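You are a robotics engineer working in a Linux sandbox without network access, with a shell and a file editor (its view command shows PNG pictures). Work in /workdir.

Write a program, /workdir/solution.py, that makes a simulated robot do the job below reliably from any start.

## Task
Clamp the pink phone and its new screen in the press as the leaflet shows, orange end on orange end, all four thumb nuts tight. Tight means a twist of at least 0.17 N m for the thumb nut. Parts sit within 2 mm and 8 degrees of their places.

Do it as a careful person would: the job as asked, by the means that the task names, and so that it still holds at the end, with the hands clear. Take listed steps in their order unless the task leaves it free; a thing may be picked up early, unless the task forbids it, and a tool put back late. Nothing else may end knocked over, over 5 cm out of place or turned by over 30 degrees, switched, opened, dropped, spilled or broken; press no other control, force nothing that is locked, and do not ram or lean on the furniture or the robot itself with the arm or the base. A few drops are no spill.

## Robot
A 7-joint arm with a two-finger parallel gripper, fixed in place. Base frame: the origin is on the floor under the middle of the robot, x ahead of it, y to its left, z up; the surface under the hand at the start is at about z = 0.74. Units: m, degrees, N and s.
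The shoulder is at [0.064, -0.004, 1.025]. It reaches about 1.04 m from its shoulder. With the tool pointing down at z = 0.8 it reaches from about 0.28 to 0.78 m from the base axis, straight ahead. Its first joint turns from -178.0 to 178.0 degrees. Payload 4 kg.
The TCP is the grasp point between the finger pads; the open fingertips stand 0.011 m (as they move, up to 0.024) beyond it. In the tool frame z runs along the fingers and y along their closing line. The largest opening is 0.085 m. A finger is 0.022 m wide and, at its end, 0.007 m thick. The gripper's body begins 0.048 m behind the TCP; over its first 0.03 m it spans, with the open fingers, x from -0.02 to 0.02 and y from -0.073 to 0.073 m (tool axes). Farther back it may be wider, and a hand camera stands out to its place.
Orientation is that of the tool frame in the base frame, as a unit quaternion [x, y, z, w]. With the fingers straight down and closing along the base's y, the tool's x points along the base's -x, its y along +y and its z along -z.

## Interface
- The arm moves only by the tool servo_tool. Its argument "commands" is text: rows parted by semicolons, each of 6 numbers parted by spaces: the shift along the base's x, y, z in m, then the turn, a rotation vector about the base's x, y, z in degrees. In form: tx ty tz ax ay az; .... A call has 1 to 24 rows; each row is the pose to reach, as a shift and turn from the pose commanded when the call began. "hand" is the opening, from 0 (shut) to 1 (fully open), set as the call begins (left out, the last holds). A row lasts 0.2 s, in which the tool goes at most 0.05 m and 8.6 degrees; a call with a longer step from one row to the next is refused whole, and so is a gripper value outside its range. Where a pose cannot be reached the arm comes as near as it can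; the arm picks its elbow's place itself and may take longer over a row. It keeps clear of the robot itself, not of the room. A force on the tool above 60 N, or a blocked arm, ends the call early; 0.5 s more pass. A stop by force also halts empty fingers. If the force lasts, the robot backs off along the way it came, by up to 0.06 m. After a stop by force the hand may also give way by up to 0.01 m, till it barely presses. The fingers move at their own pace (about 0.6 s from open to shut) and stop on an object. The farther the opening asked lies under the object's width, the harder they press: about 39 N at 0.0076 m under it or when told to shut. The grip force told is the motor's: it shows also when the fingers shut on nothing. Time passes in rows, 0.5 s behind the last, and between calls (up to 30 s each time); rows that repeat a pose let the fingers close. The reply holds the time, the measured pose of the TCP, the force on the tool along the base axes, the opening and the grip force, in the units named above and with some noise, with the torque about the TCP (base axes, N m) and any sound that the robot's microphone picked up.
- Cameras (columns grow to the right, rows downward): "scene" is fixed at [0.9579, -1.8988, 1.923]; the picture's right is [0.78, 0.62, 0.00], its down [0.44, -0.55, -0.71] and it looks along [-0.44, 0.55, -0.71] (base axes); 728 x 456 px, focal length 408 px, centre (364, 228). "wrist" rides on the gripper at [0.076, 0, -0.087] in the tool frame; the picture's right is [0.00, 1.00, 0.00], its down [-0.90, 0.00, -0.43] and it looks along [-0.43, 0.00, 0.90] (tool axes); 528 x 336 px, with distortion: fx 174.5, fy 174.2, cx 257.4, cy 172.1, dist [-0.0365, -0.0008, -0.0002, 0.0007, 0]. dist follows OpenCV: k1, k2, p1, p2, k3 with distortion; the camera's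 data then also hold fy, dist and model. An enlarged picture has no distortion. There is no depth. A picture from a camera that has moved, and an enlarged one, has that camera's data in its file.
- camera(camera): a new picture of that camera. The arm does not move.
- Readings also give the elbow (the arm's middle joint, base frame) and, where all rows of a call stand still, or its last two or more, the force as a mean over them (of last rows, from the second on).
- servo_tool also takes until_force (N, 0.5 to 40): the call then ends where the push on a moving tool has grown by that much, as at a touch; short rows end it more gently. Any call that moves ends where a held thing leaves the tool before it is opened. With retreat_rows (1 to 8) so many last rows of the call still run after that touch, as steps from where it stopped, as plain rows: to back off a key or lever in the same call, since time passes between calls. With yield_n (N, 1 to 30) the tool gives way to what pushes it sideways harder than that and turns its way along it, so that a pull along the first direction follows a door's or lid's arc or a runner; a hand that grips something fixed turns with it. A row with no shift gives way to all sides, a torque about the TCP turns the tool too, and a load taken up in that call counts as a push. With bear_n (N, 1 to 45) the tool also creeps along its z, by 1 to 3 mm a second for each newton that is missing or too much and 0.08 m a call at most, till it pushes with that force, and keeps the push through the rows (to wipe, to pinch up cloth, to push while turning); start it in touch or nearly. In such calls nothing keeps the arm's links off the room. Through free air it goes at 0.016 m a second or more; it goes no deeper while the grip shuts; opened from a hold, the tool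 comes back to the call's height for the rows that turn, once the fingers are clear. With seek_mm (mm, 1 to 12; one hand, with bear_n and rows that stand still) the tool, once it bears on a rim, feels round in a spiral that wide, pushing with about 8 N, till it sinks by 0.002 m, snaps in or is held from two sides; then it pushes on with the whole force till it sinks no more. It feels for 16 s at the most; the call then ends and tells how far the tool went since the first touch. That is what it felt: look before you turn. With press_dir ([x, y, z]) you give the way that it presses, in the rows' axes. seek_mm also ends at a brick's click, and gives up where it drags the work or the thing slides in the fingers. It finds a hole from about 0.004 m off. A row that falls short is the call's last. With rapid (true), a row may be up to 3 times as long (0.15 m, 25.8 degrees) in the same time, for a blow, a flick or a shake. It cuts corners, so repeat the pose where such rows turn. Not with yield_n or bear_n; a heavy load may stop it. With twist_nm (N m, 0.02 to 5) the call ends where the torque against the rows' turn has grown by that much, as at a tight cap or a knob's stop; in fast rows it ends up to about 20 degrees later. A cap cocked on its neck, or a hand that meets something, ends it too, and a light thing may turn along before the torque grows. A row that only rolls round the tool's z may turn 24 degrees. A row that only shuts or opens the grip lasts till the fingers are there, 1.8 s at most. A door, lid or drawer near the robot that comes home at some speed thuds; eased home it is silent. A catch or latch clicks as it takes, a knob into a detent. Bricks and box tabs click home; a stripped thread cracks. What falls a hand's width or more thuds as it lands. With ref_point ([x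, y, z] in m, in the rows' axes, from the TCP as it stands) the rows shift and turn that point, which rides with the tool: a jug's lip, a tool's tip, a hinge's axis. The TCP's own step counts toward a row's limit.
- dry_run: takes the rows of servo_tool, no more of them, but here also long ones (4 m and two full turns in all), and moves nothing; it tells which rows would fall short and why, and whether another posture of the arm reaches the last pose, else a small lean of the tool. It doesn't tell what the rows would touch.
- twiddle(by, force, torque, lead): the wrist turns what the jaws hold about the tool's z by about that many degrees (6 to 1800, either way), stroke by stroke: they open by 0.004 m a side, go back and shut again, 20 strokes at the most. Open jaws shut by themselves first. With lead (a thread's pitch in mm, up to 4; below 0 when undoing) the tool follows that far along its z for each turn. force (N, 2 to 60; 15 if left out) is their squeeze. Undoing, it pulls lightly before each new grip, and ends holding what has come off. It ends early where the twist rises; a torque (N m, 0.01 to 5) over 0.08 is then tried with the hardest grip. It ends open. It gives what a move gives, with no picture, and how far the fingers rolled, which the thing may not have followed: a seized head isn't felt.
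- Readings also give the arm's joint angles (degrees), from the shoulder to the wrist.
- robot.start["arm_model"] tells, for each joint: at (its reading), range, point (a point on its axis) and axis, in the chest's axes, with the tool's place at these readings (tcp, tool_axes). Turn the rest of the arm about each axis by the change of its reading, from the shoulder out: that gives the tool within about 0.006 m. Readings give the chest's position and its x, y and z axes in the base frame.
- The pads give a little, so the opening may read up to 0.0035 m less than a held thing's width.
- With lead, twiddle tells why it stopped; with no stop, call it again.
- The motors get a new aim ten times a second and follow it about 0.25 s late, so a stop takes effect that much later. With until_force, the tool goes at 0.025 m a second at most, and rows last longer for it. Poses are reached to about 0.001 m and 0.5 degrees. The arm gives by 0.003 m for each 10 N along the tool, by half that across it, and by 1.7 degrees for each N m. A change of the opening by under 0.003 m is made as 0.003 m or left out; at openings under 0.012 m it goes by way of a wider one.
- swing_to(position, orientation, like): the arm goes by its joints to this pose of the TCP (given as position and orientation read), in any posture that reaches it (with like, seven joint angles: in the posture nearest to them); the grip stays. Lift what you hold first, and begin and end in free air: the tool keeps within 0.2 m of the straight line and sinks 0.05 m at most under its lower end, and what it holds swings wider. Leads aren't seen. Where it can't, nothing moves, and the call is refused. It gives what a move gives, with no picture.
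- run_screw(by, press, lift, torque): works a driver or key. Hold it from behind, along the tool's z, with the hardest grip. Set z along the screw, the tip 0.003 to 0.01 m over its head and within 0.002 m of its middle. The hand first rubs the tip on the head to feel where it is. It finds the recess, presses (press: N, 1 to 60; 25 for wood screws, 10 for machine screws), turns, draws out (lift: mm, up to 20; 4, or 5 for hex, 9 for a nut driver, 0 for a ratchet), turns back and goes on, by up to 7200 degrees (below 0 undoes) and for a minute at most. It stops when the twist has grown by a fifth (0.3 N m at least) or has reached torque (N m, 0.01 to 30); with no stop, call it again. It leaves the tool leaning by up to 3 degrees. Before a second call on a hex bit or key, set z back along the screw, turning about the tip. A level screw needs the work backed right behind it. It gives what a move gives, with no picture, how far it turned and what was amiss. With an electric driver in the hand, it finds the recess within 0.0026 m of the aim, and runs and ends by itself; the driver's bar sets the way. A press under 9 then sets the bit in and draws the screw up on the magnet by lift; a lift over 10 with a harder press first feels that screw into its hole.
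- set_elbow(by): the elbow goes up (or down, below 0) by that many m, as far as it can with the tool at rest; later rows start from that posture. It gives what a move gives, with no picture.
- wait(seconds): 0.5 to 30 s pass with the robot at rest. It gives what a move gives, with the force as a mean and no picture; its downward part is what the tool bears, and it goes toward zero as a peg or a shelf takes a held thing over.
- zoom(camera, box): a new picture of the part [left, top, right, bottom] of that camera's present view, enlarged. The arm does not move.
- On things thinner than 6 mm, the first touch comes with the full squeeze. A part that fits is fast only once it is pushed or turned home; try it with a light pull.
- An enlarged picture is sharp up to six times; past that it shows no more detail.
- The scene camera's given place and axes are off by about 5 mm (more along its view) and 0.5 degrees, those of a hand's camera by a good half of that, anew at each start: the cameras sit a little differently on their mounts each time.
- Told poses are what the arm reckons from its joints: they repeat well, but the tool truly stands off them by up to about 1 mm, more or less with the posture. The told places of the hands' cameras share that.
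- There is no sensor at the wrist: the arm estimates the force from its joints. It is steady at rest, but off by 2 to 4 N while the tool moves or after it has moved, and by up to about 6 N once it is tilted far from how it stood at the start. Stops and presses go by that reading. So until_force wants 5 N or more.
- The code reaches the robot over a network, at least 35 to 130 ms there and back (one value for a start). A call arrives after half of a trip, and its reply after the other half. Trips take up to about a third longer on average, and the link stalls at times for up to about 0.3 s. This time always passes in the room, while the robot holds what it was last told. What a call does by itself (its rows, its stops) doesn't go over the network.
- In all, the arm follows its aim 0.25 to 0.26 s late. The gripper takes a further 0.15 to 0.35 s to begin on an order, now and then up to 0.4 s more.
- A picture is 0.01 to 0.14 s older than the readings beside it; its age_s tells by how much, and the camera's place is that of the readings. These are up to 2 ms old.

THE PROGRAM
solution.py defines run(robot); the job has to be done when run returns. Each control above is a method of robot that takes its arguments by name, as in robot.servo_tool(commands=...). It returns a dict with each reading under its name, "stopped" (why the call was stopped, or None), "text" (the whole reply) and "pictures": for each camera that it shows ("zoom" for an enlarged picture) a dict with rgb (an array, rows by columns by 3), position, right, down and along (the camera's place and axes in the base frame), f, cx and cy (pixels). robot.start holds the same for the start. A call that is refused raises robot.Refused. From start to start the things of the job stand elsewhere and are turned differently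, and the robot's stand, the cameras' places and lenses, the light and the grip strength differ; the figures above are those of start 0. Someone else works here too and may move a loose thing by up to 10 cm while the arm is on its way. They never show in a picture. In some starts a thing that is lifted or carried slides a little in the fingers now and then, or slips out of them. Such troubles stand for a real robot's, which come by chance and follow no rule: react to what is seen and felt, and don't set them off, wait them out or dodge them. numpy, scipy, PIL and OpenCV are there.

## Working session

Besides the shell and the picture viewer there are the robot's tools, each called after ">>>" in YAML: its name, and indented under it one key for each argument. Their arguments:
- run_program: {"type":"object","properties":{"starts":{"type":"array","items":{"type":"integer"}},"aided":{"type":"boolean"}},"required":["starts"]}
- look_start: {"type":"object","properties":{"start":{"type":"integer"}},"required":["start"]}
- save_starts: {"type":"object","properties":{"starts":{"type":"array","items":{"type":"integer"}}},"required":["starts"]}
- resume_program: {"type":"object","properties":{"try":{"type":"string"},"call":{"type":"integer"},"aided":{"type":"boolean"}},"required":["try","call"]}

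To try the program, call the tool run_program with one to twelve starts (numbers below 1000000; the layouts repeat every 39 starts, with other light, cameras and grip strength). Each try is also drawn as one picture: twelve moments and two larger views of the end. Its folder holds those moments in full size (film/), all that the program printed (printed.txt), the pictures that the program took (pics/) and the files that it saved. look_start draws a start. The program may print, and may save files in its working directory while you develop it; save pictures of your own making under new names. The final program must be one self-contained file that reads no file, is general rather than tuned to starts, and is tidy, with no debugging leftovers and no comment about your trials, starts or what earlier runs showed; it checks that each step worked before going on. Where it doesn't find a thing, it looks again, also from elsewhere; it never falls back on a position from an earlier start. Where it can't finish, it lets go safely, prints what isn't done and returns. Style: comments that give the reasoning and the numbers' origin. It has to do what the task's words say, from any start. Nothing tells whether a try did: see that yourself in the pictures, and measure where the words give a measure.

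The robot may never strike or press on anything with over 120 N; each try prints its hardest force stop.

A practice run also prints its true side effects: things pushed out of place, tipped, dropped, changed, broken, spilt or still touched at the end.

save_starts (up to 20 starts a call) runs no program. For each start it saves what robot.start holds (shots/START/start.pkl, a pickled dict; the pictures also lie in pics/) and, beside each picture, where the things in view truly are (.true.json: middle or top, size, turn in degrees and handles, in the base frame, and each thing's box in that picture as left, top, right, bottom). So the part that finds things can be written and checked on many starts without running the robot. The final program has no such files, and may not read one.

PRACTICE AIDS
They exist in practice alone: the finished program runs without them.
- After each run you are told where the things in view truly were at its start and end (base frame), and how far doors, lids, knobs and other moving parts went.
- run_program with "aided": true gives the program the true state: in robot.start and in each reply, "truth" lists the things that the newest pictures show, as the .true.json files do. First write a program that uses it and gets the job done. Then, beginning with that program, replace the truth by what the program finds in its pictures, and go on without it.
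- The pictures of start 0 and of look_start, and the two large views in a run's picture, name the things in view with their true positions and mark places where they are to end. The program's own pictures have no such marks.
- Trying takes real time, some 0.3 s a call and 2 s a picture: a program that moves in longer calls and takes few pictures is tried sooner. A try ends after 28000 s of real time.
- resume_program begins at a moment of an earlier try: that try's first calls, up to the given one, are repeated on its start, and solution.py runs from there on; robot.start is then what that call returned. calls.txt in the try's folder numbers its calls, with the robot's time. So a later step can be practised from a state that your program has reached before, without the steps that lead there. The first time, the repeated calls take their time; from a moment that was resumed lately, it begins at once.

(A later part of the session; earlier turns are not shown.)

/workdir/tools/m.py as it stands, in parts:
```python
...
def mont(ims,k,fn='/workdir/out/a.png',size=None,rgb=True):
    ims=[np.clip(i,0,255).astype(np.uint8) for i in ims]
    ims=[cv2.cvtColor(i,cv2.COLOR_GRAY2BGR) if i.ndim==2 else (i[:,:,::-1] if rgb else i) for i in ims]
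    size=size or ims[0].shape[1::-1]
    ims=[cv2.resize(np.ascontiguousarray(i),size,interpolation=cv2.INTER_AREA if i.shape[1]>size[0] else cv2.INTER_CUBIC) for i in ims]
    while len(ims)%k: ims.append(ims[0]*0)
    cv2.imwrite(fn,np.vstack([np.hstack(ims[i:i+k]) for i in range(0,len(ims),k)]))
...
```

```bash
cd /workdir && cat lib1.py collect.py && cat tools/dev.py tools/m.py tools/ed.py tools/t_cal.py tools/t_close.py tools/t_spot.py tools/t_leaf.py
```

```text
import pickle
import numpy as np
import cv2
from scipy.spatial.transform import Rotation as Rot
UP=np.array([0,0,1.])
def frame(R=np.eye(3),p=(0,0,0)):
    T=np.eye(4); T[:3,:3]=R; T[:3,3]=p; return T
def turn(v): return Rot.from_rotvec(v,degrees=True).as_matrix()
def rotvec(R): return Rot.from_matrix(R).as_rotvec(degrees=True)
def carry(T,P): return np.asarray(P)@T[:3,:3].T+T[:3,3]
def attitude(heading,lean=(0,0,0)): return turn(lean)@turn(heading*UP)@np.diag([-1.,1,-1])
def azimuth(p): return np.degrees(np.arctan2(p[1],p[0]-.06))
def split(T):
    z=-T[:3,2]; ax=np.cross(UP,z); lean=ax/max(np.linalg.norm(ax),1e-9)*np.degrees(np.arccos(np.clip(z[2],-1,1)))
    x=-(turn(-lean)@T[:3,0]); az=azimuth(T[:3,3]-.31*T[:3,2])
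    return az+(np.degrees(np.arctan2(x[1],x[0]))-az)%360,lean
def stretch(T): return np.linalg.norm(T[:3,3]-.3095*T[:3,2]-[.06,0,1.025])
MOUNT=frame(np.array([[0,1,0],[-.9026,0,-.4305],[-.4305,0,.9026]]).T,[.076,0,-.087])
class Arm:
    def __init__(s,robot):
        s.r=robot; s.take(robot.start); s.aim=s.pose.copy(); s.log=[]
    def take(s,o):
        s.last=o; s.pose=frame(Rot.from_quat(o['orientation']).as_matrix(),o['position']); return o
    def go(s,*goals,step=.045,ang=8.,hold=0,**kw):
        path=[];A=s.aim
        for B in goals:
            (h0,l0),(h1,l1)=split(A),split(B); d=B[:3,3]-A[:3,3]
            n=max(1,int(np.ceil(max(np.linalg.norm(d)/step,(abs(h1-h0)+np.linalg.norm(l1-l0))/ang))))
            path+=[frame(attitude(h0+(h1-h0)*t,l0+(l1-l0)*t),A[:3,3]+d*t) for t in np.arange(1,n+1)/n]; A=B
        path+=[A]*hold
        while path:
            n=int(min(24,170//ang)); part,path=path[:n],path[n:]
            rows=[np.r_[T[:3,3]-s.aim[:3,3],rotvec(T[:3,:3]@s.aim[:3,:3].T)] for T in part]
            o=s.take(s.r.servo_tool(commands=';'.join(' '.join('%.5f'%v for v in r) for r in rows),**kw))
            s.aim=part[-1]
            if o['stopped'] or np.linalg.norm(s.aim[:3,3]-s.pose[:3,3])>.004:
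                print('stopped',o['stopped'],s.aim[:3,3]-s.pose[:3,3],o['joint angles']); s.aim=s.pose.copy()
                if o['stopped']: return o
        return o
    def zoom(s,P,half,tag):
        q=carry(np.linalg.inv(s.pose@MOUNT),P); x,y=q[:2]/q[2]*174.5+[257.4,172.1]
        h=np.clip(half/q[2]*174.5,28,168); w=h*528/336; x=np.clip(x,w,528-w); y=np.clip(y,h,336-h)
        o=s.r.zoom(camera='wrist',box=[int(x-w),int(y-h),int(x+w),int(y+h)])
        s.log.append(dict(tag=tag,P=np.array(P),pic=o['pictures']['zoom'],pose=s.pose.copy(),j=s.last['joint angles'],w=s.last['grip_width'],truth=o.get('truth')))
        return o
def view_pose(P,heading,dist,ang,lean0=0):
    az=np.radians(azimuth(P)); ax=np.array([np.sin(az),-np.cos(az),0])
    for lean in sorted(range(-20,46,3),key=lambda l:abs(l-lean0)):
        R=attitude(heading,ax*lean); ray=R@[-np.sin(np.radians(ang)),0,np.cos(np.radians(ang))]
        T=frame(R,P-dist*ray-R@MOUNT[:3,3])
        if .29<stretch(T)<.70: return T
    raise RuntimeError('no view')
import pickle
import numpy as np
import cv2
from scipy.spatial.transform import Rotation as Rot
UP=np.array([0,0,1.])
def frame(R=np.eye(3),p=(0,0,0)):
    T=np.eye(4); T[:3,:3]=R; T[:3,3]=p; return T
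def turn(v): return Rot.from_rotvec(v,degrees=True).as_matrix()
def rotvec(R): return Rot.from_matrix(R).as_rotvec(degrees=True)
def carry(T,P): return np.asarray(P)@T[:3,:3].T+T[:3,3]
def attitude(heading,lean=(0,0,0)): return turn(lean)@turn(heading*UP)@np.diag([-1.,1,-1])
def azimuth(p): return np.degrees(np.arctan2(p[1],p[0]-.06))
def split(T):
    z=-T[:3,2]; ax=np.cross(UP,z); lean=ax/max(np.linalg.norm(ax),1e-9)*np.degrees(np.arccos(np.clip(z[2],-1,1)))
    x=-(turn(-lean)@T[:3,0]); az=azimuth(T[:3,3]-.31*T[:3,2])
    return az+(np.degrees(np.arctan2(x[1],x[0]))-az)%360,lean
def stretch(T): return np.linalg.norm(T[:3,3]-.3095*T[:3,2]-[.06,0,1.025])
MOUNT=frame(np.array([[0,1,0],[-.9026,0,-.4305],[-.4305,0,.9026]]).T,[.076,0,-.087])
class Arm:
    def __init__(s,robot):
        s.r=robot; s.take(robot.start); s.aim=s.pose.copy(); s.log=[]
    def take(s,o):
        s.last=o; s.pose=frame(Rot.from_quat(o['orientation']).as_matrix(),o['position']); return o
    def go(s,*goals,step=.045,ang=8.,hold=0,**kw):
        path=[];A=s.aim
        for B in goals:
            (h0,l0),(h1,l1)=split(A),split(B); d=B[:3,3]-A[:3,3]
            n=max(1,int(np.ceil(max(np.linalg.norm(d)/step,(abs(h1-h0)+np.linalg.norm(l1-l0))/ang))))
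            path+=[frame(attitude(h0+(h1-h0)*t,l0+(l1-l0)*t),A[:3,3]+d*t) for t in np.arange(1,n+1)/n]; A=B
        path+=[A]*hold
        while path:
            n=int(min(24,170//ang)); part,path=path[:n],path[n:]
            rows=[np.r_[T[:3,3]-s.aim[:3,3],rotvec(T[:3,:3]@s.aim[:3,:3].T)] for T in part]
            o=s.take(s.r.servo_tool(commands=';'.join(' '.join('%.5f'%v for v in r) for r in rows),**kw))
            s.aim=part[-1]
            if o['stopped'] or np.linalg.norm(s.aim[:3,3]-s.pose[:3,3])>.004:
                (not kw.get('until_force') and print('stopped',o['stopped'],s.aim[:3,3]-s.pose[:3,3],o['joint angles'])); s.aim=s.pose.copy()
                if o['stopped']: return o
        return o
    def zoom(s,P,half,tag):
        q=carry(np.linalg.inv(s.pose@MOUNT),P); x,y=q[:2]/q[2]*174.5+[257.4,172.1]
        h=np.clip(half/q[2]*174.5,28,168); w=h*528/336; x=np.clip(x,w,528-w); y=np.clip(y,h,336-h)
        o=s.r.zoom(camera='wrist',box=[int(x-w),int(y-h),int(x+w),int(y+h)])
        s.log.append(dict(tag=tag,P=np.array(P),pic=o['pictures']['zoom'],pose=s.pose.copy(),j=s.last['joint angles'],w=s.last['grip_width'],truth=o.get('truth')))
        return o
def view_pose(P,heading,dist,ang,lean0=0):
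    az=np.radians(azimuth(P)); ax=np.array([np.sin(az),-np.cos(az),0])
    for lean in sorted(range(-20,46,3),key=lambda l:abs(l-lean0)):
        R=attitude(heading,ax*lean); ray=R@[-np.sin(np.radians(ang)),0,np.cos(np.radians(ang))]
        T=frame(R,P-dist*ray-R@MOUNT[:3,3])
        if .29<stretch(T)<.70: return T
    raise RuntimeError('no view')
def ortho(pic,T,hx,hy,res):
    X,Y=np.meshgrid(np.arange(-hx,hx,res),np.arange(-hy,hy,res)); P=carry(T,np.stack([X,Y,0*X],-1))
    q=(P-pic['position'])@np.c_[pic['right'],pic['down'],pic['along']]; uv=(q[...,:2]/np.maximum(q[...,2:],1e-3)*pic['f']+[pic['cx']-.5,pic['cy']-.5]).astype(np.float32)
    return cv2.remap(pic['rgb'],uv[...,0],uv[...,1],cv2.INTER_LINEAR).astype(np.float32)
def pad(pic):
    im=ortho(pic,frame(p=[.4,.4,.759]),.5,.5,.002); m=(im[...,0]<.5*np.minimum(im[...,1],im[...,2]))&(im[...,2]>30)
    for c in cv2.findContours(m.astype(np.uint8),cv2.RETR_EXTERNAL,cv2.CHAIN_APPROX_NONE)[0]:
        (x,y),(w,h),an=cv2.minAreaRect(c)
        if w<h: w,h,an=h,w,an+90
        if abs(w*2-100)<15 and abs(h*2-48)<12:
            P=np.array([x*.002-.1,y*.002-.1,.755]); az=azimuth(P); return P,(an-az+180)%180-180+az
def run(robot):
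    try: collect(robot)
    finally: pickle.dump(A.log,open('log.pkl','wb'))
def collect(robot):
    global A
    a=A=Arm(robot); things={}
    def note(o):
        for t in o.get('truth') or []: things[(t['name'],tuple(t['centre']))]=t
        return o
    note(robot.start)
    sg=60 if robot.start['joint angles'][6]>0 else -60
    T=frame(attitude(40+180+sg),[.06+.42*np.cos(.7),.42*np.sin(.7),1.08])
    try:
        o=a.take(robot.swing_to(position=T[:3,3].tolist(),orientation=Rot.from_matrix(T[:3,:3]).as_quat().tolist(),like=[40,20,0,80,0,80,sg])); a.aim=T
        if abs(o['joint angles'][2])>20: print('swing',o['time_s'],o['stopped'],o['joint angles'],o['position'])
    except robot.Refused as e: print('refused',e); a.go(T)
    P=np.array([.06+.55*np.cos(.75),.55*np.sin(.75),.755]); fast=dict(ang=16,step=.08,rapid=True,hold=1)
    a.go(view_pose(P,43+180,.42,12,12),**fast); o=note(a.zoom(P,.25,'search'))
    P,yaw=pad(o['pictures']['zoom']); F=turn(yaw*UP)
    for w,u0,us in ((-.16,0,(-.12,.12)),(.06,0,(-.12,.12)),(.28,0,(-.12,.12)),(.28,.2,(.02,)),(.05,.2,(.02,))):
        Q=P+F@[w,u0,0]; a.go(view_pose(Q,yaw+270,.40 if u0 else .36,12,15 if u0 else 12),**fast)
        for u in us: note(a.zoom(Q+F@[0,u,0],.15,'survey'))
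    note(a.zoom(P+F@[0,.25,.12],.06,'leaflet'))
    a.go(view_pose(P,yaw+270,.36,12,12),**fast)
    for h,d,an in ((180,.2,20),(225,.28,-5),(270,.2,20),(315,.28,-5),(360,.2,20)):
        a.go(view_pose(P,yaw+h,d,an),**fast); note(a.zoom(P,.085,'press'))
    T=frame(attitude(yaw+360),[P[0],P[1],.788]); a.go(T,hand=0)
    T=T.copy(); T[2,3]-=.01; o=a.go(T,step=.0005,until_force=6); a.log.append(dict(tag='touch',o=o['position'],f=o['contact_force']))
    T=T.copy(); T[2,3]=.88; a.go(T); a.go(T,hand=.45)
    for t in sorted(things.values(),key=lambda t:azimuth(t['centre'])):
        if t['name'] not in('corner block','thumb nut','spring buffer','clamp bar','open pink phone','new glass screen','pressure plate'): continue
        Q=np.array(t['centre']); small=t['size'][0]<.05; h=azimuth(Q)+180+np.random.uniform(-40,40); far=((Q-P)@F)[1]>.14
        a.go(view_pose(Q,h,.33 if far else .2,-3),hand=.45 if small else .85,**fast); note(a.zoom(Q,.045 if small else .08,t))
        if far: continue
        a.go(view_pose(Q,h+np.random.uniform(-40,40),.18,28),hold=1); a.zoom(Q,.027 if small else .08,t)
        T=a.aim.copy(); T[2,3]+=.03; a.go(T)
    a.log.append(dict(tag='things',things=list(things.values())))
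import sys,glob,pickle,time
sys.path.insert(0,'/workdir/tools')
from m import *
for f in sorted(glob.glob('/workdir/src/[a-y]_*.py')): exec(compile(open(f).read(),f,'exec'),globals())
np.set_printoptions(precision=2,suppress=True,linewidth=200)
STARTS=['011_start%d'%s for s in (8,2,6,9,10,14,16,18,26,28,33,36)]
def V(l,lens):
    T=l['pose'].copy() if 'pose' in l else frame(Rotation.from_quat(l['q']).as_matrix(),l['p'])
    T[:3,3]*=1000
    v=View(l['pic'],T,l['w']*1000,lens); v.raw=l['pic']['rgb']; return v
def draw(v,items,sc=1,mask=True):
    im=cv2.resize(getattr(v,'raw',v.rgb).astype(np.uint8),None,fx=sc,fy=sc,interpolation=cv2.INTER_CUBIC).copy()
    if mask:
        cs=cv2.findContours(cv2.resize(v.free,im.shape[1::-1],interpolation=cv2.INTER_NEAREST),cv2.RETR_LIST,cv2.CHAIN_APPROX_NONE)[0]
        cv2.drawContours(im,cs,-1,(0,255,255),1)
    for it in items:
        P=carry(it[1],v.edges(it[0],it[1],it[2] if len(it)>2 else ())[0])
        for u in v.project(P):
            cv2.circle(im,tuple((((u+.5)*sc-.5)*16).astype(int).tolist()),14,(255,0,255),-1,cv2.LINE_AA,4)
    return im
def label(im,t,y=18):
    cv2.putText(im,t,(4,y),0,.55,(0,0,0),3,cv2.LINE_AA); cv2.putText(im,t,(4,y),0,.55,(255,255,0),1,cv2.LINE_AA); return im
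KINDS={'corner block':BLOCK,'thumb nut':NUT,'spring buffer':BUFFER,'clamp bar':BAR,'open pink phone':PHONE,'new glass screen':SCREEN,'pressure plate':PLATE}
def setup(s):
    L=log(s); lens=Lens(); e,press=pickle.load(open('/workdir/out/cal.pkl','rb'))[s]; lens.error=e
    v=V(L[0],lens); c=np.median(v.read(v.rgb,carry(press,grid(span(90,6),(-75,-55,55,75)))),0); lens.white=(c/c.mean()).astype(np.float32)
    return L,lens,press
def tilt(T): return float(arc(T[2,2]))
import cv2,numpy as np,pickle
def mont(ims,k,fn='/workdir/out/a.png',size=None,rgb=True):
    ims=[np.clip(i,0,255).astype(np.uint8) for i in ims]
    ims=[cv2.cvtColor(i,cv2.COLOR_GRAY2BGR) if i.ndim==2 else (i[:,:,::-1] if rgb else i) for i in ims]
    size=size or ims[0].shape[1::-1]
    ims=[cv2.resize(np.ascontiguousarray(i),size,interpolation=cv2.INTER_AREA if i.shape[1]>size[0] else cv2.INTER_CUBIC) for i in ims]
    while len(ims)%k: ims.append(ims[0]*0)
    cv2.imwrite(fn,np.vstack([np.hstack(ims[i:i+k]) for i in range(0,len(ims),k)]))
def log(s): return pickle.load(open(f'/workdir/runs/{s}/log.pkl','rb'))
def sub(f,a,b):
    f='/workdir/'+f; s=open(f).read(); assert s.count(a)==1,(f,s.count(a),a); open(f,'w').write(s.replace(a,b))
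def between(f,a,b,new):
    f='/workdir/'+f; s=open(f).read(); assert s.count(a)==1,(f,s.count(a),a); i=s.index(a); j=s.index(b,i+1) if b else len(s); open(f,'w').write(s[:i]+new+s[j:])
from dev import *
import collect_pad
out={};ims=[]
for s in STARTS:
    L=log(s); lens=Lens(); P,yaw=collect_pad.pad(L[0]['pic'])
    touch=[l['o'][2] for l in L if l['tag']=='touch'][0]*1000
    vs=[V(l,lens) for l in L if l['tag']=='press']
    t=time.time()
    pose=flat(P[0]*1000,P[1]*1000,754,yaw)
    pose=search(vs[2],PRESS,[pose@flat(yaw=a) for a in span(4,2)],grid(span(12,2),span(12,2)),2)[0]
    f=fit(vs,PRESS,pose,(10,10,.1,.3,.3,3),(6,5,4,3,2,1.5,1,1,.7,.7),calibrate=True)
    tr=([t for t in L[-1]['things'] if 'press base' in t['name']]+[dict(centre=[0,0,0])])[0]
    print(s,round(time.time()-t,1),round(f.support,2),f.pose[:3,3]-np.array(tr['centre'])*1000+[0,0,18],rotvec(f.pose[:3,:3]),lens.error[:3,3],rotvec(lens.error[:3,:3]),round(touch-fingertip(0)-5,2))
    print('    ',np.array([(inverse(f.pose)@fit([v],PRESS,f.pose,(2,2,.1,.05,.05,1),(1.5,1,.7)).pose)[:2,3] for v in vs]).ravel())
    out[s]=(lens.error,f.pose)
    if len(ims)<4: ims+=[draw(vs[k],[(PRESS,f.pose)],1.5) for k in(0,1)]
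pickle.dump(out,open('/workdir/out/cal.pkl','wb'))
mont(ims,2)
from dev import *
rng=np.random.default_rng(0); ims=[]; rows=[]
for s in STARTS[int(sys.argv[1]):int(sys.argv[2])]:
    L,lens,press=setup(s)
    for i,l in enumerate(L):
        if not isinstance(l['tag'],dict): continue
        t=l['tag']; kind=KINDS[t['name']]; c=np.array(t['centre'])*1000
        if i and L[i-1]['tag'] is t: continue
        v=V(l,lens); t0=time.time()
        near=flat(*(c+rng.uniform(-4,4,3)),t['yaw']+rng.uniform(-4,4))
        near[2,3]=c[2]+rng.uniform(-2.5,2.5); f=close_fit([v],kind,near); dt=time.time()-t0
        f2=f
        if L[i+1]['tag'] is t: f2=close_fit([v,V(L[i+1],lens)],kind,near)
        d=f.pose[:3,3]-c; d2=f2.pose[:3,3]-c; dy=(bearing(f.pose[:3,0])-t['yaw']+180)%360-180 if kind.spin else 0
        rows.append((kind.name,*d,*d2,tilt(f.pose)-t['tilt'],tilt(f2.pose)-t['tilt'],f.support,f2.support,painted(v,kind,f.pose),dt))
        if norm(d2[:2])>3 or abs(d[2])>5 or abs(tilt(f.pose)-t['tilt'])>8 or abs(tilt(f2.pose)-t['tilt'])>3.5 or f2.support<.6 or (abs(dy)>5 and kind.spin==360):
            print(s,i,kind.name,d,d2,round(dy),t['tilt'],round(tilt(f.pose),1),round(tilt(f2.pose),1),round(f.support,2),round(f2.support,2))
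            ims+=[label(draw(w,[(kind.shape,f2.pose)]),f'{s} {i}') for w in (v,V(L[i+1],lens) if L[i+1]['tag'] is t else v)]
for k in KINDS.values():
    r=np.array([x[1:] for x in rows if x[0]==k.name]); print(k.name,len(r),'\n med',np.median(r,0),'\n min',r.min(0),'\n max',r.max(0))
if ims: mont(ims[:16],4,size=(480,305))
from dev import *
import collections
R=collections.defaultdict(list); T=collections.defaultdict(float); leaf=pickle.load(open('../out/leaf.pkl','rb'))
for s in STARTS[int(sys.argv[1]):int(sys.argv[2])]:
    L,lens,press=setup(s); vs=[V(l,lens) for l in L[1:8]]
    for v in vs:
        for l in leaf[s]: v.hide(leaflet_corners(*l))
    line=s[9:]+': '
    for kind in KINDS.values():
        t0=time.time(); c=sorted([x for v in vs for x in spot(v,kind,740)],key=lambda x:-x[0]); T[kind.name]+=time.time()-t0; keep=[]
        for a,p in c:
            if all(norm(p[:2,3]-q[:2,3])>.8*kind.size[1] for _,q in keep): keep.append((a,p))
        n={BAR:2}.get(kind,1 if kind.long else 4); th=[np.array(t['centre'])*1000 for t in L[-1]['things'] if KINDS.get(t['name']) is kind]
        e=[min([norm(p[:2,3]-t[:2]) for t in th]+[99]) for a,p in keep[:n]]
        line+=f"{kind.name[-5:]} {keep[min(n,len(keep))-1][0] if keep else 0:.2f}/{keep[n][0] if len(keep)>n else 0:.2f} e{max(e+[0]):.0f}{'' if len(th)==n else '?'}{'' if len(keep)>=n else ' SHORT'} | "
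    print(line)
print(dict(T))
from dev import *
ims=[]; out={}
for s in STARTS:
    L,lens,press=setup(s); t0=time.time()
    vs=[V(l,lens) for l in L[1:8]]; ls=spot_leaflets(vs,press)
    f=lambda h,p:(carry(inverse(press)@p,[[-h,0,0],[h,0,0]])[:,:2].round().astype(int).ravel().tolist())
    print(s,round(time.time()-t0,1),[f(*l) for l in ls],[f(210,flat(*np.array(t['centre'])*1000,t['yaw'])@flat(0,-96.5)) for t in L[-1]['things'] if 'leaflet' in t['name']])
    out[s]=ls; v=vs[6]
    for l in ls: v.hide(leaflet_corners(*l))
    ims.append(draw(v,[]))
pickle.dump(out,open('../out/leaf.pkl','wb'))
mont(ims,4,size=(396,252))
```

View /workdir/start0/pics/000_scene.png

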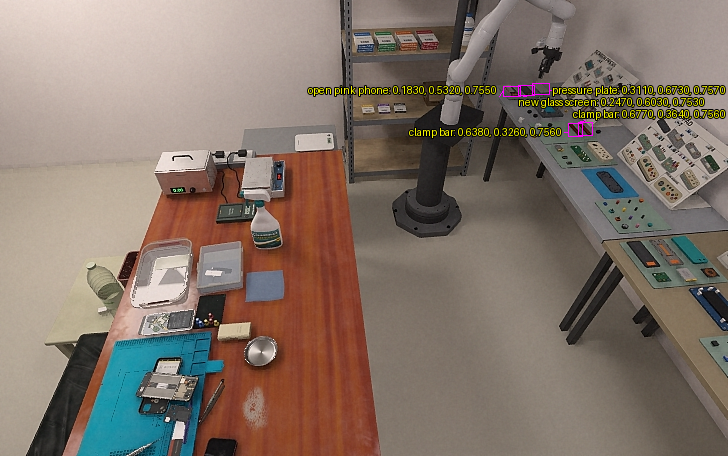

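View /workdir/start0/pics/000_wrist.png

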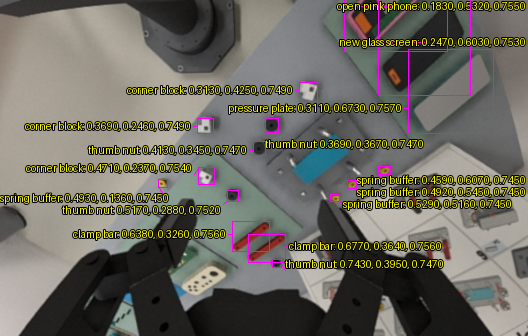

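```bash
cd /workdir && ls runs && ls runs/009_start0 | head -20 && sed -n '1,12p;270,300p' runs/009_start0/calls.txt | cut -c1-220 && tail -30 runs/009_start0/printed.txt | cut -c1-250; cat shots/0/*wrist.true.json | head -c 1500; ls shots/0
```

```text
002_start1
004_start0
005_start0
006_start0
007_start0
008_start0
009_start0
010_start11
010_start22
010_start23
010_start8
011_start10
011_start14
011_start16
011_start18
011_start2
011_start26
011_start28
011_start33
011_start36
011_start6
011_start8
011_start9
calls.txt
film
film.png
log.pkl
pics
printed.txt
solution.py
1 1.8 s servo_tool
2 1.8 s zoom
3 3.4 s servo_tool
4 5.0 s servo_tool
5 6.0 s servo_tool
6 10.4 s servo_tool
7 11.4 s wait
8 12.7 s servo_tool
9 15.7 s servo_tool
10 18.6 s servo_tool
11 20.3 s servo_tool
12 20.4 s zoom
270 331.9 s servo_tool
271 333.2 s servo_tool
272 336.2 s servo_tool
273 336.9 s servo_tool
274 337.9 s servo_tool
275 337.9 s zoom
276 338.0 s zoom
277 338.7 s servo_tool
278 339.7 s servo_tool
279 342.6 s servo_tool
280 403.9 s twiddle
281 403.9 s zoom
282 474.6 s twiddle
283 474.7 s zoom
284 511.2 s twiddle
285 511.3 s zoom
286 522.4 s twiddle
287 522.4 s zoom
288 523.4 s servo_tool
289 523.4 s zoom
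290 524.2 s servo_tool
291 525.3 s servo_tool
292 528.3 s servo_tool
293 528.3 s zoom
294 529.3 s servo_tool
295 530.2 s servo_tool
296 531.6 s servo_tool
297 532.9 s servo_tool
298 535.8 s servo_tool
299 536.6 s servo_tool
300 537.5 s servo_tool
grip  [0.6769, 0.3644, 0.7773] [0.9, -1.1, 1.1] [-0.09, 0.13, 0.1] 0.018 19.8 [] {'mean force': [0.91, -1.09, 1.11]}
stopped stopped in row 23: the force on the tool changed by as much as was asked; the commanded pose now lies on the row's line, as far along as the tool got
insert 0.8041 stopped in row 23: the force on the tool [0.4601, 0.4372, 0.804] [-0.6, -0.6, 1.4] [-0.04, -0.12, 0.16] 0.018 19.2 [] {'stopped in row 23': "the force on the tool changed by as much as was asked; the commanded pose now lies on the row's
open  [0.4602, 0.4373, 0.804] [-0.4, -0.3, 0.8] [0.1, -0.08, 0.12] 0.0301 0.2 [] {'mean force': [-0.41, -0.43, 0.98]}
grip  [0.4586, 0.6069, 0.7657] [-0.1, -1.4, 0.6] [0.06, -0.09, -0.05] 0.0148 19.0 [] {'mean force': [-0.1, -1.34, 0.59]}
insert 0.8126  [0.4936, 0.4709, 0.8126] [-2.5, -3.9, 6.5] [-0.21, 0.03, 0.13] 0.0148 18.7 [] {}
open  [0.4935, 0.4708, 0.8126] [0.1, 0.0, 0.2] [-0.1, 0.0, 0.17] 0.0265 0.1 [] {'mean force': [0.1, 0.0, 0.23]}
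grip  [0.4918, 0.5457, 0.766] [0.3, -1.3, 1.8] [0.18, -0.08, 0.09] 0.016 18.5 [] {'mean force': [0.35, -1.22, 1.8]}
insert 0.8126  [0.4421, 0.5218, 0.813] [-0.3, -2.9, 10.6] [-0.01, 0.29, 0.24] 0.016 18.4 [] {}
open  [0.4419, 0.5215, 0.813] [0.5, -1.0, 1.1] [0.02, 0.1, 0.15] 0.0259 0.0 [] {'mean force': [0.57, -1.08, 1.3]}
grip  [0.5288, 0.5158, 0.7656] [0.3, -1.5, 2.2] [0.09, 0.15, 0.17] 0.0157 18.5 [] {'mean force': [0.21, -1.46, 1.05]}
insert 0.8126  [0.3761, 0.455, 0.8125] [-0.5, -2.2, 9.6] [0.05, 0.2, 0.24] 0.0157 18.5 [] {}
open  [0.376, 0.4549, 0.8125] [1.0, 0.0, 0.9] [0.12, 0.06, 0.19] 0.0256 0.0 [] {'mean force': [1.0, 0.02, 1.08]}
grip  [0.493, 0.1358, 0.7665] [0.0, -1.0, 0.5] [0.05, -0.06, -0.12] 0.0151 18.8 [] {'mean force': [-0.07, -0.85, 0.79]}
insert 0.8126  [0.4273, 0.4052, 0.812] [-0.4, -2.8, 11.8] [0.08, 0.17, 0.14] 0.0148 17.3 [] {}
open  [0.4272, 0.405, 0.812] [1.0, -0.8, 0.8] [0.07, 0.19, 0.03] 0.0265 0.0 [] {'mean force': [1.0, -0.84, 0.86]}
grip  [0.369, 0.3672, 0.7662] [0.4, -0.3, 0.1] [0.09, -0.02, 0.15] 0.0232 19.3 [] {'mean force': [0.37, -0.27, 0.12]}
stopped stopped in row 12: the force on the tool changed by as much as was asked; the commanded pose now lies on the row's line, as far along as the tool got
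insert, tip at 0.8295 stopped in row 12: the force on the tool [0.3761, 0.4552, 0.8286] [0.9, -0.4, 1.4] [-0.03, 0.34, 0.12] 0.0232 18.6 [] {'stopped in row 12': "the force on the tool changed by as much as was asked; the commanded pose now lies on t
tw  [0.3762, 0.4545, 0.8268] [1.0, -0.9, 1.5] [-0.03, -0.04, -0.12] 0.0353 0.0 [] {'mean force': [1.05, -0.96, 1.51], 'fingers rolled': 900.0, 'strokes': 6}
tw  [0.3764, 0.4547, 0.8252] [0.1, -0.3, 1.6] [0.0, 0.16, 0.14] 0.0353 0.0 [] {'mean force': [0.1, -0.44, 1.51], 'fingers rolled': 900.0, 'strokes': 6}
tw the twist at the wrist rose to the torqu [0.3769, 0.4552, 0.8248] [-0.2, -0.8, 1.5] [-0.07, 0.0, 0.0] 0.0353 0.0 [] {'mean force': [-0.18, -0.74, 1.43], 'fingers rolled': 219.0, 'strokes': 4}
tw the twist at the wrist rose to the torqu [0.3768, 0.4553, 0.8249] [0.4, -0.1, 0.7] [-0.06, 0.26, -0.01] 0.0353 0.0 [] {'mean force': [0.43, -0.12, 0.69], 'fingers rolled': 0.0, 'strokes': 2}
grip  [0.4132, 0.3445, 0.7668] [0.5, -0.1, 1.6] [-0.19, 0.16, 0.21] 0.0239 19.4 [] {'mean force': [0.5, -0.06, 1.55]}
stopped stopped in row 8: the force on the tool changed by as much as was asked; the commanded pose now lies on the row's line, as far along as the tool got
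insert, tip at 0.8295 stopped in row 8: the force on the tool  [0.4271, 0.4044, 0.8292] [0.9, -1.7, 1.3] [-0.06, 0.24, 0.11] 0.0239 19.1 [] {'stopped in row 8': "the force on the tool changed by as much as was asked; the commanded pose now lies on th
tw  [0.4272, 0.404, 0.8275] [0.4, -0.5, 1.0] [0.02, -0.03, -0.02] 0.0356 0.1 [] {'mean force': [0.53, -0.5, 1.02], 'fingers rolled': 900.0, 'strokes': 6}
tw  [0.4268, 0.4043, 0.8256] [0.9, -0.8, 1.3] [-0.05, 0.2, 0.0] 0.0356 0.0 [] {'mean force': [0.86, -0.92, 1.23], 'fingers rolled': 900.0, 'strokes': 6}
tw the twist at the wrist rose to the torqu [0.4271, 0.4045, 0.8246] [1.3, -1.0, 1.5] [-0.04, 0.22, 0.17] 0.0353 0.0 [] {'mean force': [1.16, -0.92, 1.46], 'fingers rolled': 229.0, 'strokes': 4}
tw the twist at the wrist rose to the torqu [0.4271, 0.4045, 0.8247] [1.6, -0.3, 0.5] [-0.13, 0.13, 0.09] 0.0353 0.1 [] {'mean force': [1.51, -0.36, 0.45], 'fingers rolled': 0.0, 'strokes': 2}
pics
start.pklcat: 'shots/0/*wrist.true.json': No such file or directory
```

```bash
cd /workdir && python3 -c "
import pickle,numpy as np
s=pickle.load(open('shots/0/start.pkl','rb'))
print(s.keys()); print(s['arm_model']); print(s['text'][:1500])
for n in ('phys0','phys1'):
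    L=pickle.load(open('out/%s.pkl'%n,'rb')); print(len(L), L[0].keys(), [l['tag'] for l in L][:70])
"; cat runs/011_start8/calls.txt | cut -c1-120 | sed -n '1,8p'
```

```text
dict_keys(['stopped', 'text', 'time_s', 'position', 'orientation', 'contact_force', 'ft_torque', 'grip_width', 'gripper_force', 'joint angles', 'elbow', 'chest position', 'chest axes', 'pictures', 'arm_model'])
{'at': [41.33, 25.56, -7.51, 85.16, 3.46, 69.49, 130.67], 'range': [[-175.0, 175.0], [-126.0, 126.0], [-175.0, 175.0], [2.0, 145.0], [-175.0, 175.0], [-117.0, 117.0], [-175.0, 175.0]], 'point': [[0.06, 0.0, -0.1284], [0.0635, -0.004, 0.0], [0.1359, 0.0511, 0.1898], [0.1993, 0.1153, 0.38], [0.3218, 0.2676, 0.3073], [0.3864, 0.343, 0.2703], [0.3863, 0.3431, 0.1028]], 'axis': [[0.0, 0.0, 1.0], [-0.6604, 0.7509, 0.0], [-0.3239, -0.2849, -0.9022], [-0.7433, 0.6666, 0.0564], [-0.6106, -0.7104, 0.3501], [-0.7584, 0.6518, -0.0002], [-0.0003, -0.0001, 1.0]], 'slides': [False, False, False, False, False, False, False], 'tcp': [0.3863, 0.3431, -0.0392], 'tool_axes': [[-1.0, 0.0001, -0.0003], [0.0001, 1.0, 0.0001], [0.0003, 0.0001, -1.0]]}
time_s: 0.0
position: [0.3864, 0.3431, 0.9855]
orientation: [0.0, 1.0, 0.0, 0.0]
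contact_force: [0.0, 0.0, 0.0]
ft_torque: [0.0, 0.0, 0.0]
grip_width: 0.0851
gripper_force: 0.0
joint angles: [41.3, 25.6, -7.5, 85.2, 3.5, 69.5, 130.7]
elbow: [0.1989, 0.1152, 1.4049]
chest position: [-0.0001, 0.0, 1.0247]
chest axes: [[1.0, 0.0, 0.0], [0.0, 1.0, 0.0], [0.0, 0.0, 1.0]]
26 dict_keys(['tag', 'pic', 'p', 'q', 'j', 'w', 'truth']) ['side', 'pre block', 'hand block', 'tgt', 'placed', 'pre block', 'hand block', 'tgt', 'placed', 'pre block', 'hand block', 'tgt', 'placed', 'pre block', 'hand block', 'tgt', 'placed', 'pre phone', 'hand phone', 'placed', 'pre screen', 'hand screen', 'placed', 'pre plate', 'hand plate', 'placed']
44 dict_keys(['tag', 'pic', 'p', 'q', 'j', 'w', 'truth']) ['pre screen', 'hand screen', 'placed', 'pre plate', 'hand plate', 'placed', 'pre bar', 'hand bar', 'placed', 'pre bar', 'hand bar', 'placed', 'pre buf', 'hand buf', 'tgt', 'placed', 'pre buf', 'hand buf', 'tgt', 'placed', 'pre buf', 'hand buf', 'tgt', 'placed', 'pre buf', 'hand buf', 'tgt', 'placed', 'pre nut', 'hand nut', 'tgt', 'tw', 'tw', 'tw', 'tw', 'placed', 'pre nut', 'hand nut', 'tgt', 'tw', 'tw', 'tw', 'tw', 'placed']
1 8.7 s swing_to
2 10.4 s servo_tool
3 10.5 s zoom
4 11.7 s servo_tool
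5 11.8 s zoom
6 11.8 s zoom
7 13.9 s servo_tool
8 14.0 s zoom
```

```bash
cd /workdir && cat runs/008_start0/solution.py | sed -n '1,200p' | cut -c1-260; python3 - <<'E'
import sys; sys.path.insert(0,'tools')
from m import *
L=pickle.load(open('out/phys0.pkl','rb'))+pickle.load(open('out/phys1.pkl','rb'))
idx=[1,2,3,4,18,19,27,28,30,33,34,39,40,41,55,56]
mont([L[i]['pic']['rgb'] for i in idx],4,size=(440,280))
E
```

```text
import numpy as np, cv2, time, pickle
from scipy.spatial.transform import Rotation as Rot
def down(yaw):
    return Rot.from_euler('z',yaw,degrees=True)*Rot.from_quat([0,1,0,0])
def proj(pic,P):
    d=np.array(P)-pic['position']; z=d@pic['along']
    return pic['f']*(d@pic['right'])/z+pic['cx'], pic['f']*(d@pic['down'])/z+pic['cy'], z
class Arm:
    def __init__(s,robot):
        s.r=robot; s.take(robot.start); s.log=[]
        s.cam=np.array([.076,0,-.087]); s.C=np.array([[0,1,0],[-.9026,0,-.4305],[-.4305,0,.9026]]).T
    def take(s,o):
        s.last=o; s.p=np.array(o['position'],float); s.R=Rot.from_quat(o['orientation']); return o
    def go(s,p,R=None,step=0.045,ang=8.0,hold=0,**kw):
        R=s.R if R is None else R
        p=np.array(p,float)
        while True:
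            d=p-s.p; rv=(R*s.R.inv()).as_rotvec(degrees=True)
            n=max(1,int(np.ceil(max(np.linalg.norm(d)/step,np.linalg.norm(rv)/ang))))
            m=min(n,24-hold)
            rows=[np.r_[d,rv]*(i+1)/n for i in range(m)]
            rows+= [rows[-1]]*hold
            o=s.take(s.r.servo_tool(commands=';'.join(' '.join('%.5f'%v for v in r) for r in rows),**kw))
            if o['stopped']:
                print('stopped',o['stopped']); return o
            if m==n: return o
    def zoom(s,P,half,tag):
        C=s.R.as_matrix()@s.C
        x,y,z=proj(dict(position=s.p+s.R.apply(s.cam),right=C[:,0],down=C[:,1],along=C[:,2],f=174.5,cx=257.4,cy=172.1),P)
        h=max(28,half/z*174.5); w=h*528/336
        o=s.r.zoom(camera='wrist',box=[int(max(0,x-w)),int(max(0,y-h)),int(min(528,x+w)),int(min(336,y+h))])
        s.log.append(dict(tag=tag,pic=o['pictures']['zoom'],p=s.p.copy(),q=s.R.as_quat(),j=s.last['joint angles'],w=s.last['grip_width'],truth=o.get('truth')))
        pickle.dump(s.log,open('log.pkl','wb'))
    def view(s,P,yaw,h,ang):
        # camera h above P, P seen at angle ang from straight down
        R=down(yaw); f=np.array([np.cos(np.radians(yaw)),np.sin(np.radians(yaw)),0])
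        c=np.array(P)+[0,0,h]-f*h*np.tan(np.radians(ang))
        o=s.go(c-R.apply(s.cam),R,hold=2); print(np.round(s.p-(c-R.apply(s.cam)),4),o['joint angles'])
def tip(w): return .011+np.sqrt(.0575**2-(w/2-.0055)**2)-.044
def rz(a): return Rot.from_euler('z',a,degrees=True)
def run(robot):
    a=Arm(robot)
    def say(t,o): print(t,o['stopped'],o['position'],o['contact_force'],o['grip_width'],o['gripper_force'],[l for l in o['text'].split('\n') if l.split(':')[0] not in o])
    def grip(w):
        return a.take(robot.servo_tool(commands='0 0 0 0 0 0',hand=w/.085))
    def hand(tag,half=.022,dz=.017):
        a.zoom(a.p+a.R.apply([0,0,dz]),half,tag)
    def at(p,R):
        a.go(p,R); return a.go(p,R,hold=1)
    P=np.array([.43483,.4633,.754]); F=rz(-45)
    a.go([.42,.44,1.0],down(-45))
    o=robot.zoom(camera='wrist',box=[0,0,528,336]); print(o['text'],o['pictures']['zoom']['f'],o['pictures']['zoom']['cx'])
    say('shut',grip(0))
    say('above',at(P+[0,0,.005+.024+.005],down(-45)))
    o=a.go(a.p-[0,0,.01],step=.0005,until_force=6); say('touch',o); print(o['text'])
    say('wait',a.take(robot.wait(seconds=.5)))
    a.go(a.p+[0,0,.1])
    # side view of the risers
    R=Rot.from_rotvec(np.array([.707,.707,0])*np.radians(40))*down(135)
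    a.go([.40,.42,.92],down(-135)); a.go([.40,.42,.92],down(-225),hand=1)
    a.go([.36,.50,.83],R); a.zoom([.247,.603,.75],.07,'side')
    a.go([.40,.42,.92],down(-225))
    blocks=[([.313,.425,.74],78),([.369,.246,.74],-1),([.471,.237,.745],59),([.565,.196,.745],-41)]
    for k,((c,yaw),(sx,sy,ty)) in enumerate(zip(blocks,[(1,1,0),(-1,1,90),(-1,-1,180),(1,-1,270)])):
        c=np.array(c); turn=(-45+ty-yaw+180)%360-180
        py=min((-45,-225),key=lambda y:abs(y-turn+135)); gy=py-turn
        a.go([*a.p[:2],.86]); a.go([*c[:2],.86],down(-135)); 
        a.go([*c[:2],c[2]+.08],down(gy),hand=.037/.085); a.zoom(c+[0,0,.01],.022,'pre block')
        at(c+[0,0,.004+tip(.023)],down(gy)); say('grip',grip(.018))
        a.go([*c[:2],.86]); a.go([*c[:2],.86],down(-135))
        t=P+F.apply([sx*.0649,sy*.0319,0])
        a.go([*t[:2],.86],down(py)); at(t+[0,0,.004+tip(.023)+.04],down(py)); hand('hand block'); a.zoom(t,.04,'tgt')
        at(t+[0,0,.004+tip(.023)+.012],down(py))
        o=a.go(a.p-[0,0,.014],step=.001,until_force=8); say('insert %.4f'%(t[2]+.004+tip(.023)),o)
        say('open',grip(.032)); a.go(a.p+[0,0,.05]); a.zoom(t,.03,'placed')
    for name,c,h,zt in (('phone',[.183,.532,.752],.007,.005),('screen',[.247,.603,.752],.003,.012),('plate',[.311,.673,.752],.01,.0146)):
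        c=np.array(c)
        a.go([*a.p[:2],.86]); a.go([*c[:2],.86],down(-135)); a.go([*c[:2],.83],down(-42),hand=.072/.085); a.zoom(c,.08,'pre '+name)
        at(c+[0,0,tip(.058)],down(-42)); say('grip',grip(.054))
        a.go([*c[:2],.86]); a.go([*P[:2],.86],down(-45)); t=P+[0,0,zt]; at(t+[0,0,tip(.058)+.04],down(-45)); hand('hand '+name,.08); 
        at(t+[0,0,tip(.058)+.018],down(-45))
        o=a.go(a.p-[0,0,.02],step=.001,until_force=8); say('insert %.4f'%(t[2]+tip(.058)),o)
        say('open',grip(.068)); a.go(a.p+[0,0,.08]); a.zoom(t,.08,'placed')
```

View /workdir/out/a.png

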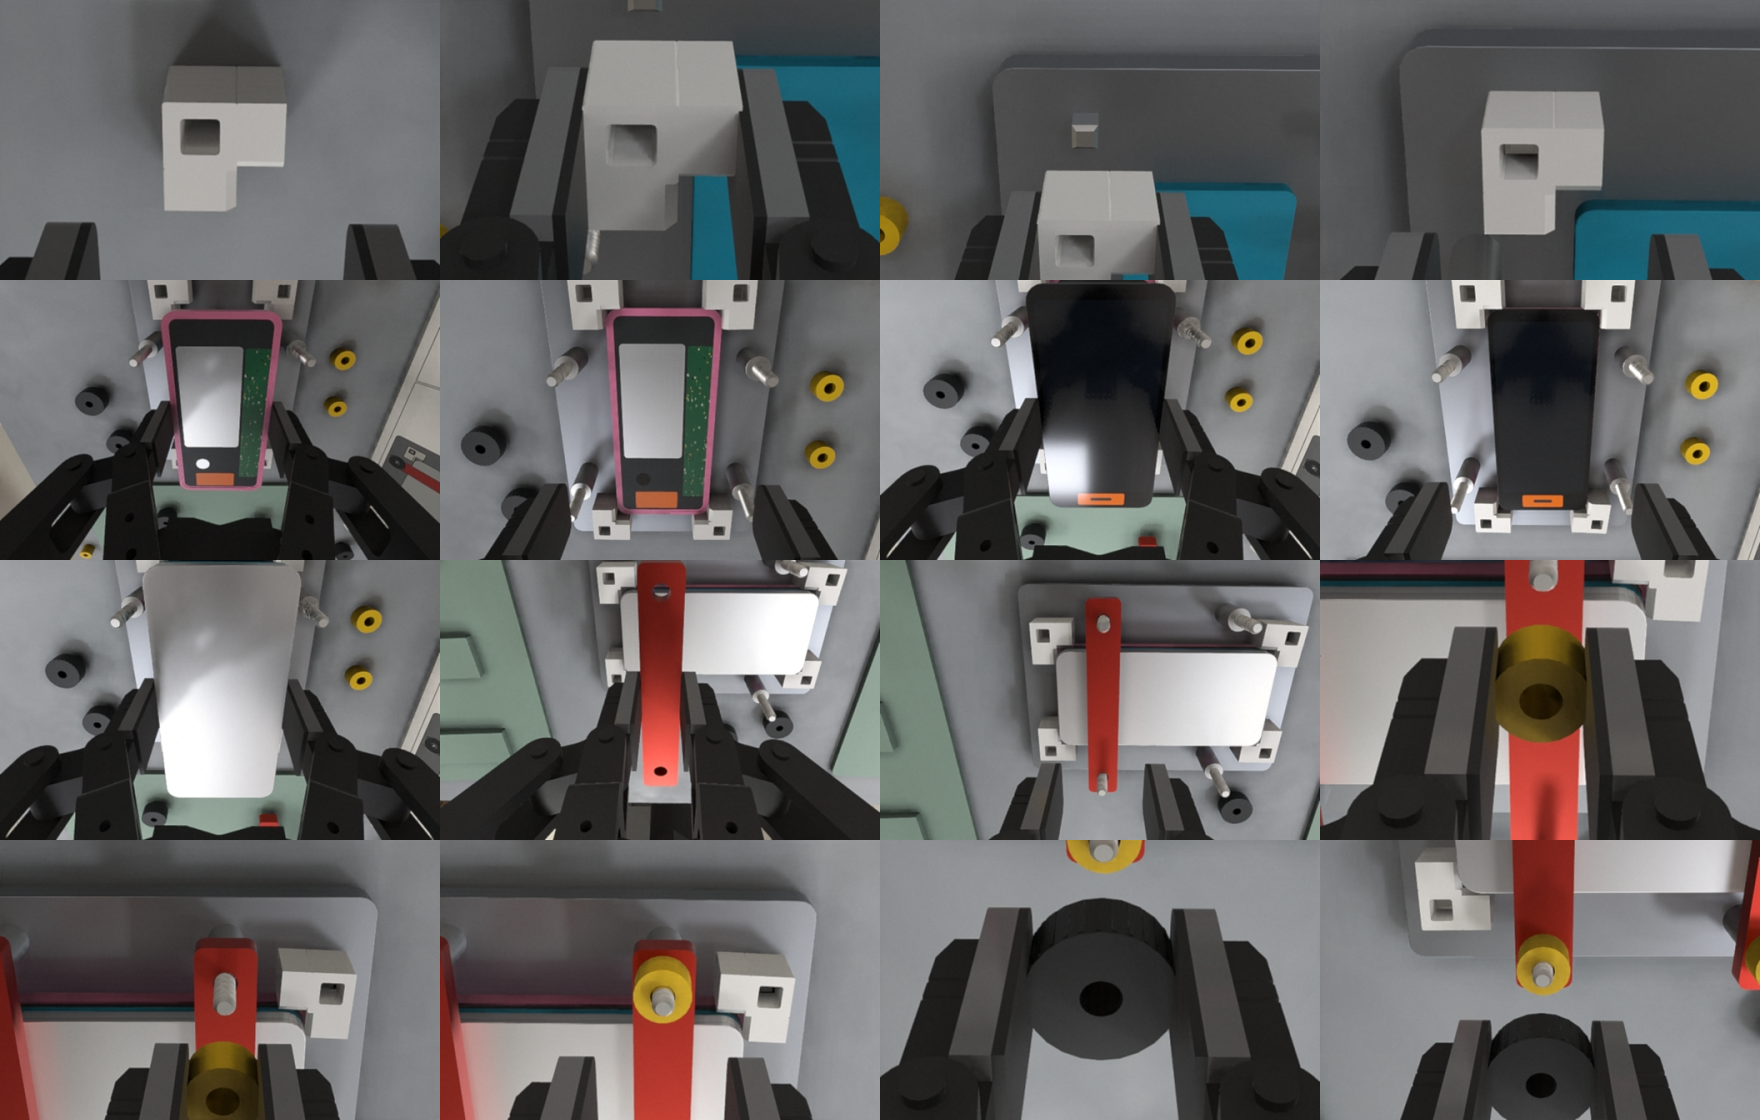

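```bash
cd /workdir && df -h . | tail -1 && du -sh runs && ls runs/011_start8/pics | head -6 && cat runs/011_start8/pics/$(ls runs/011_start8/pics | grep zoom.json | head -1) | head -c 700; echo; python3 - <<'E'
import pickle,json,glob,numpy as np
for s in range(39):
    st=pickle.load(open(f'shots/{s}/start.pkl','rb')); th=[]
    for f in glob.glob(f'shots/{s}/pics/*.true.json'):
        j=json.load(open(f)); th+= j if isinstance(j,list) else j.get('things',[])
    pb=[t for t in th if 'press base' in t['name']]
    p=np.array(st['position'])
    print(s, round(np.degrees(np.arctan2(p[1],p[0]-.06))), (np.round((np.array(pb[0]['centre'])-p)[:2]*1000).tolist() if pb else None), [round(j) for j in st['joint angles']] if abs(st['joint angles'][2])>40 or abs(st['joint angles'][4])>40 else '', end=' | ')
print(pb[:1], th[0])
E
```

```text
/dev/vda        252G  2.3G   79G   3% /
744M	runs
000_scene.json
000_scene.png
000_wrist.json
000_wrist.png
004_zoom.json
004_zoom.png
{"position": [0.459, 0.3709, 1.1753], "right": [0.6806, -0.7326, -0.0002], "down": [-0.7145, -0.6639, 0.2207], "along": [-0.1618, -0.1501, -0.9754], "f": 254.1, "cx": 265.5, "cy": 236.1, "age_s": 0.112}
0 46 None  | 1 -10 None  | 2 58 [150.0, 33.0]  | 3 72 [248.0, 65.0]  | 4 100 None  | 5 12 None [-32, 24, -66, 86, 22, 84, 146] | 6 -15 None [10, 32, 43, 81, -22, 76, -147] | 7 1 None [-47, 46, -97, 90, 46, 95, 132] | 8 -8 None [-134, -38, -76, 90, -37, 99, -125] | 9 55 [113.0, 89.0]  | 10 73 None  | 11 4 None [-41, 50, -92, 90, 50, 91, 130] | 12 39 None  | 13 85 None  | 14 -12 None [19, 24, 46, 88, -18, 75, -151] | 15 82 None  | 16 15 None [-30, 25, -68, 84, 23, 86, 143] | 17 17 None [-27, 24, -65, 87, 22, 83, 141] | 18 57 [214.0, 37.0]  | 19 71 None  | 20 72 [236.0, 48.0]  | 21 34 None  | 22 33 None  | 23 -1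 None [125, -43, 86, 97, 43, 88, 137] | 24 -13 None  | 25 77 [348.0, -39.0]  | 26 22 None  | 27 87 None  | 28 -15 None [12, 29, 44, 80, -20, 78, -148] | 29 32 None  | 30 -11 None [14, 29, 41, 82, -19, 76, -152] | 31 69 [216.0, 59.0]  | 32 34 None  | 33 106 [292.0, 150.0]  | 34 63 None  | 35 75 [294.0, -68.0]  | 36 28 None  | 37 79 [323.0, -8.0]  | 38 73 [245.0, -26.0]  | [{'name': 'screen press base', 'centre': [0.435, 0.393, 0.772], 'size': [0.172, 0.124, 0.063], 'yaw': -45.0, 'tilt': 0, 'foot_top_z': [0.74, 0.803], 'box': [213, 181, 285, 244]}] {'name': 'corner block', 'centre': [0.497, 0.477, 0.749], 'size': [0.023, 0.023, 0.019], 'yaw': 165.0, 'tilt': 0, 'foot_top_z': [0.74, 0.759], 'box': [272, 224, 281, 235]}
```

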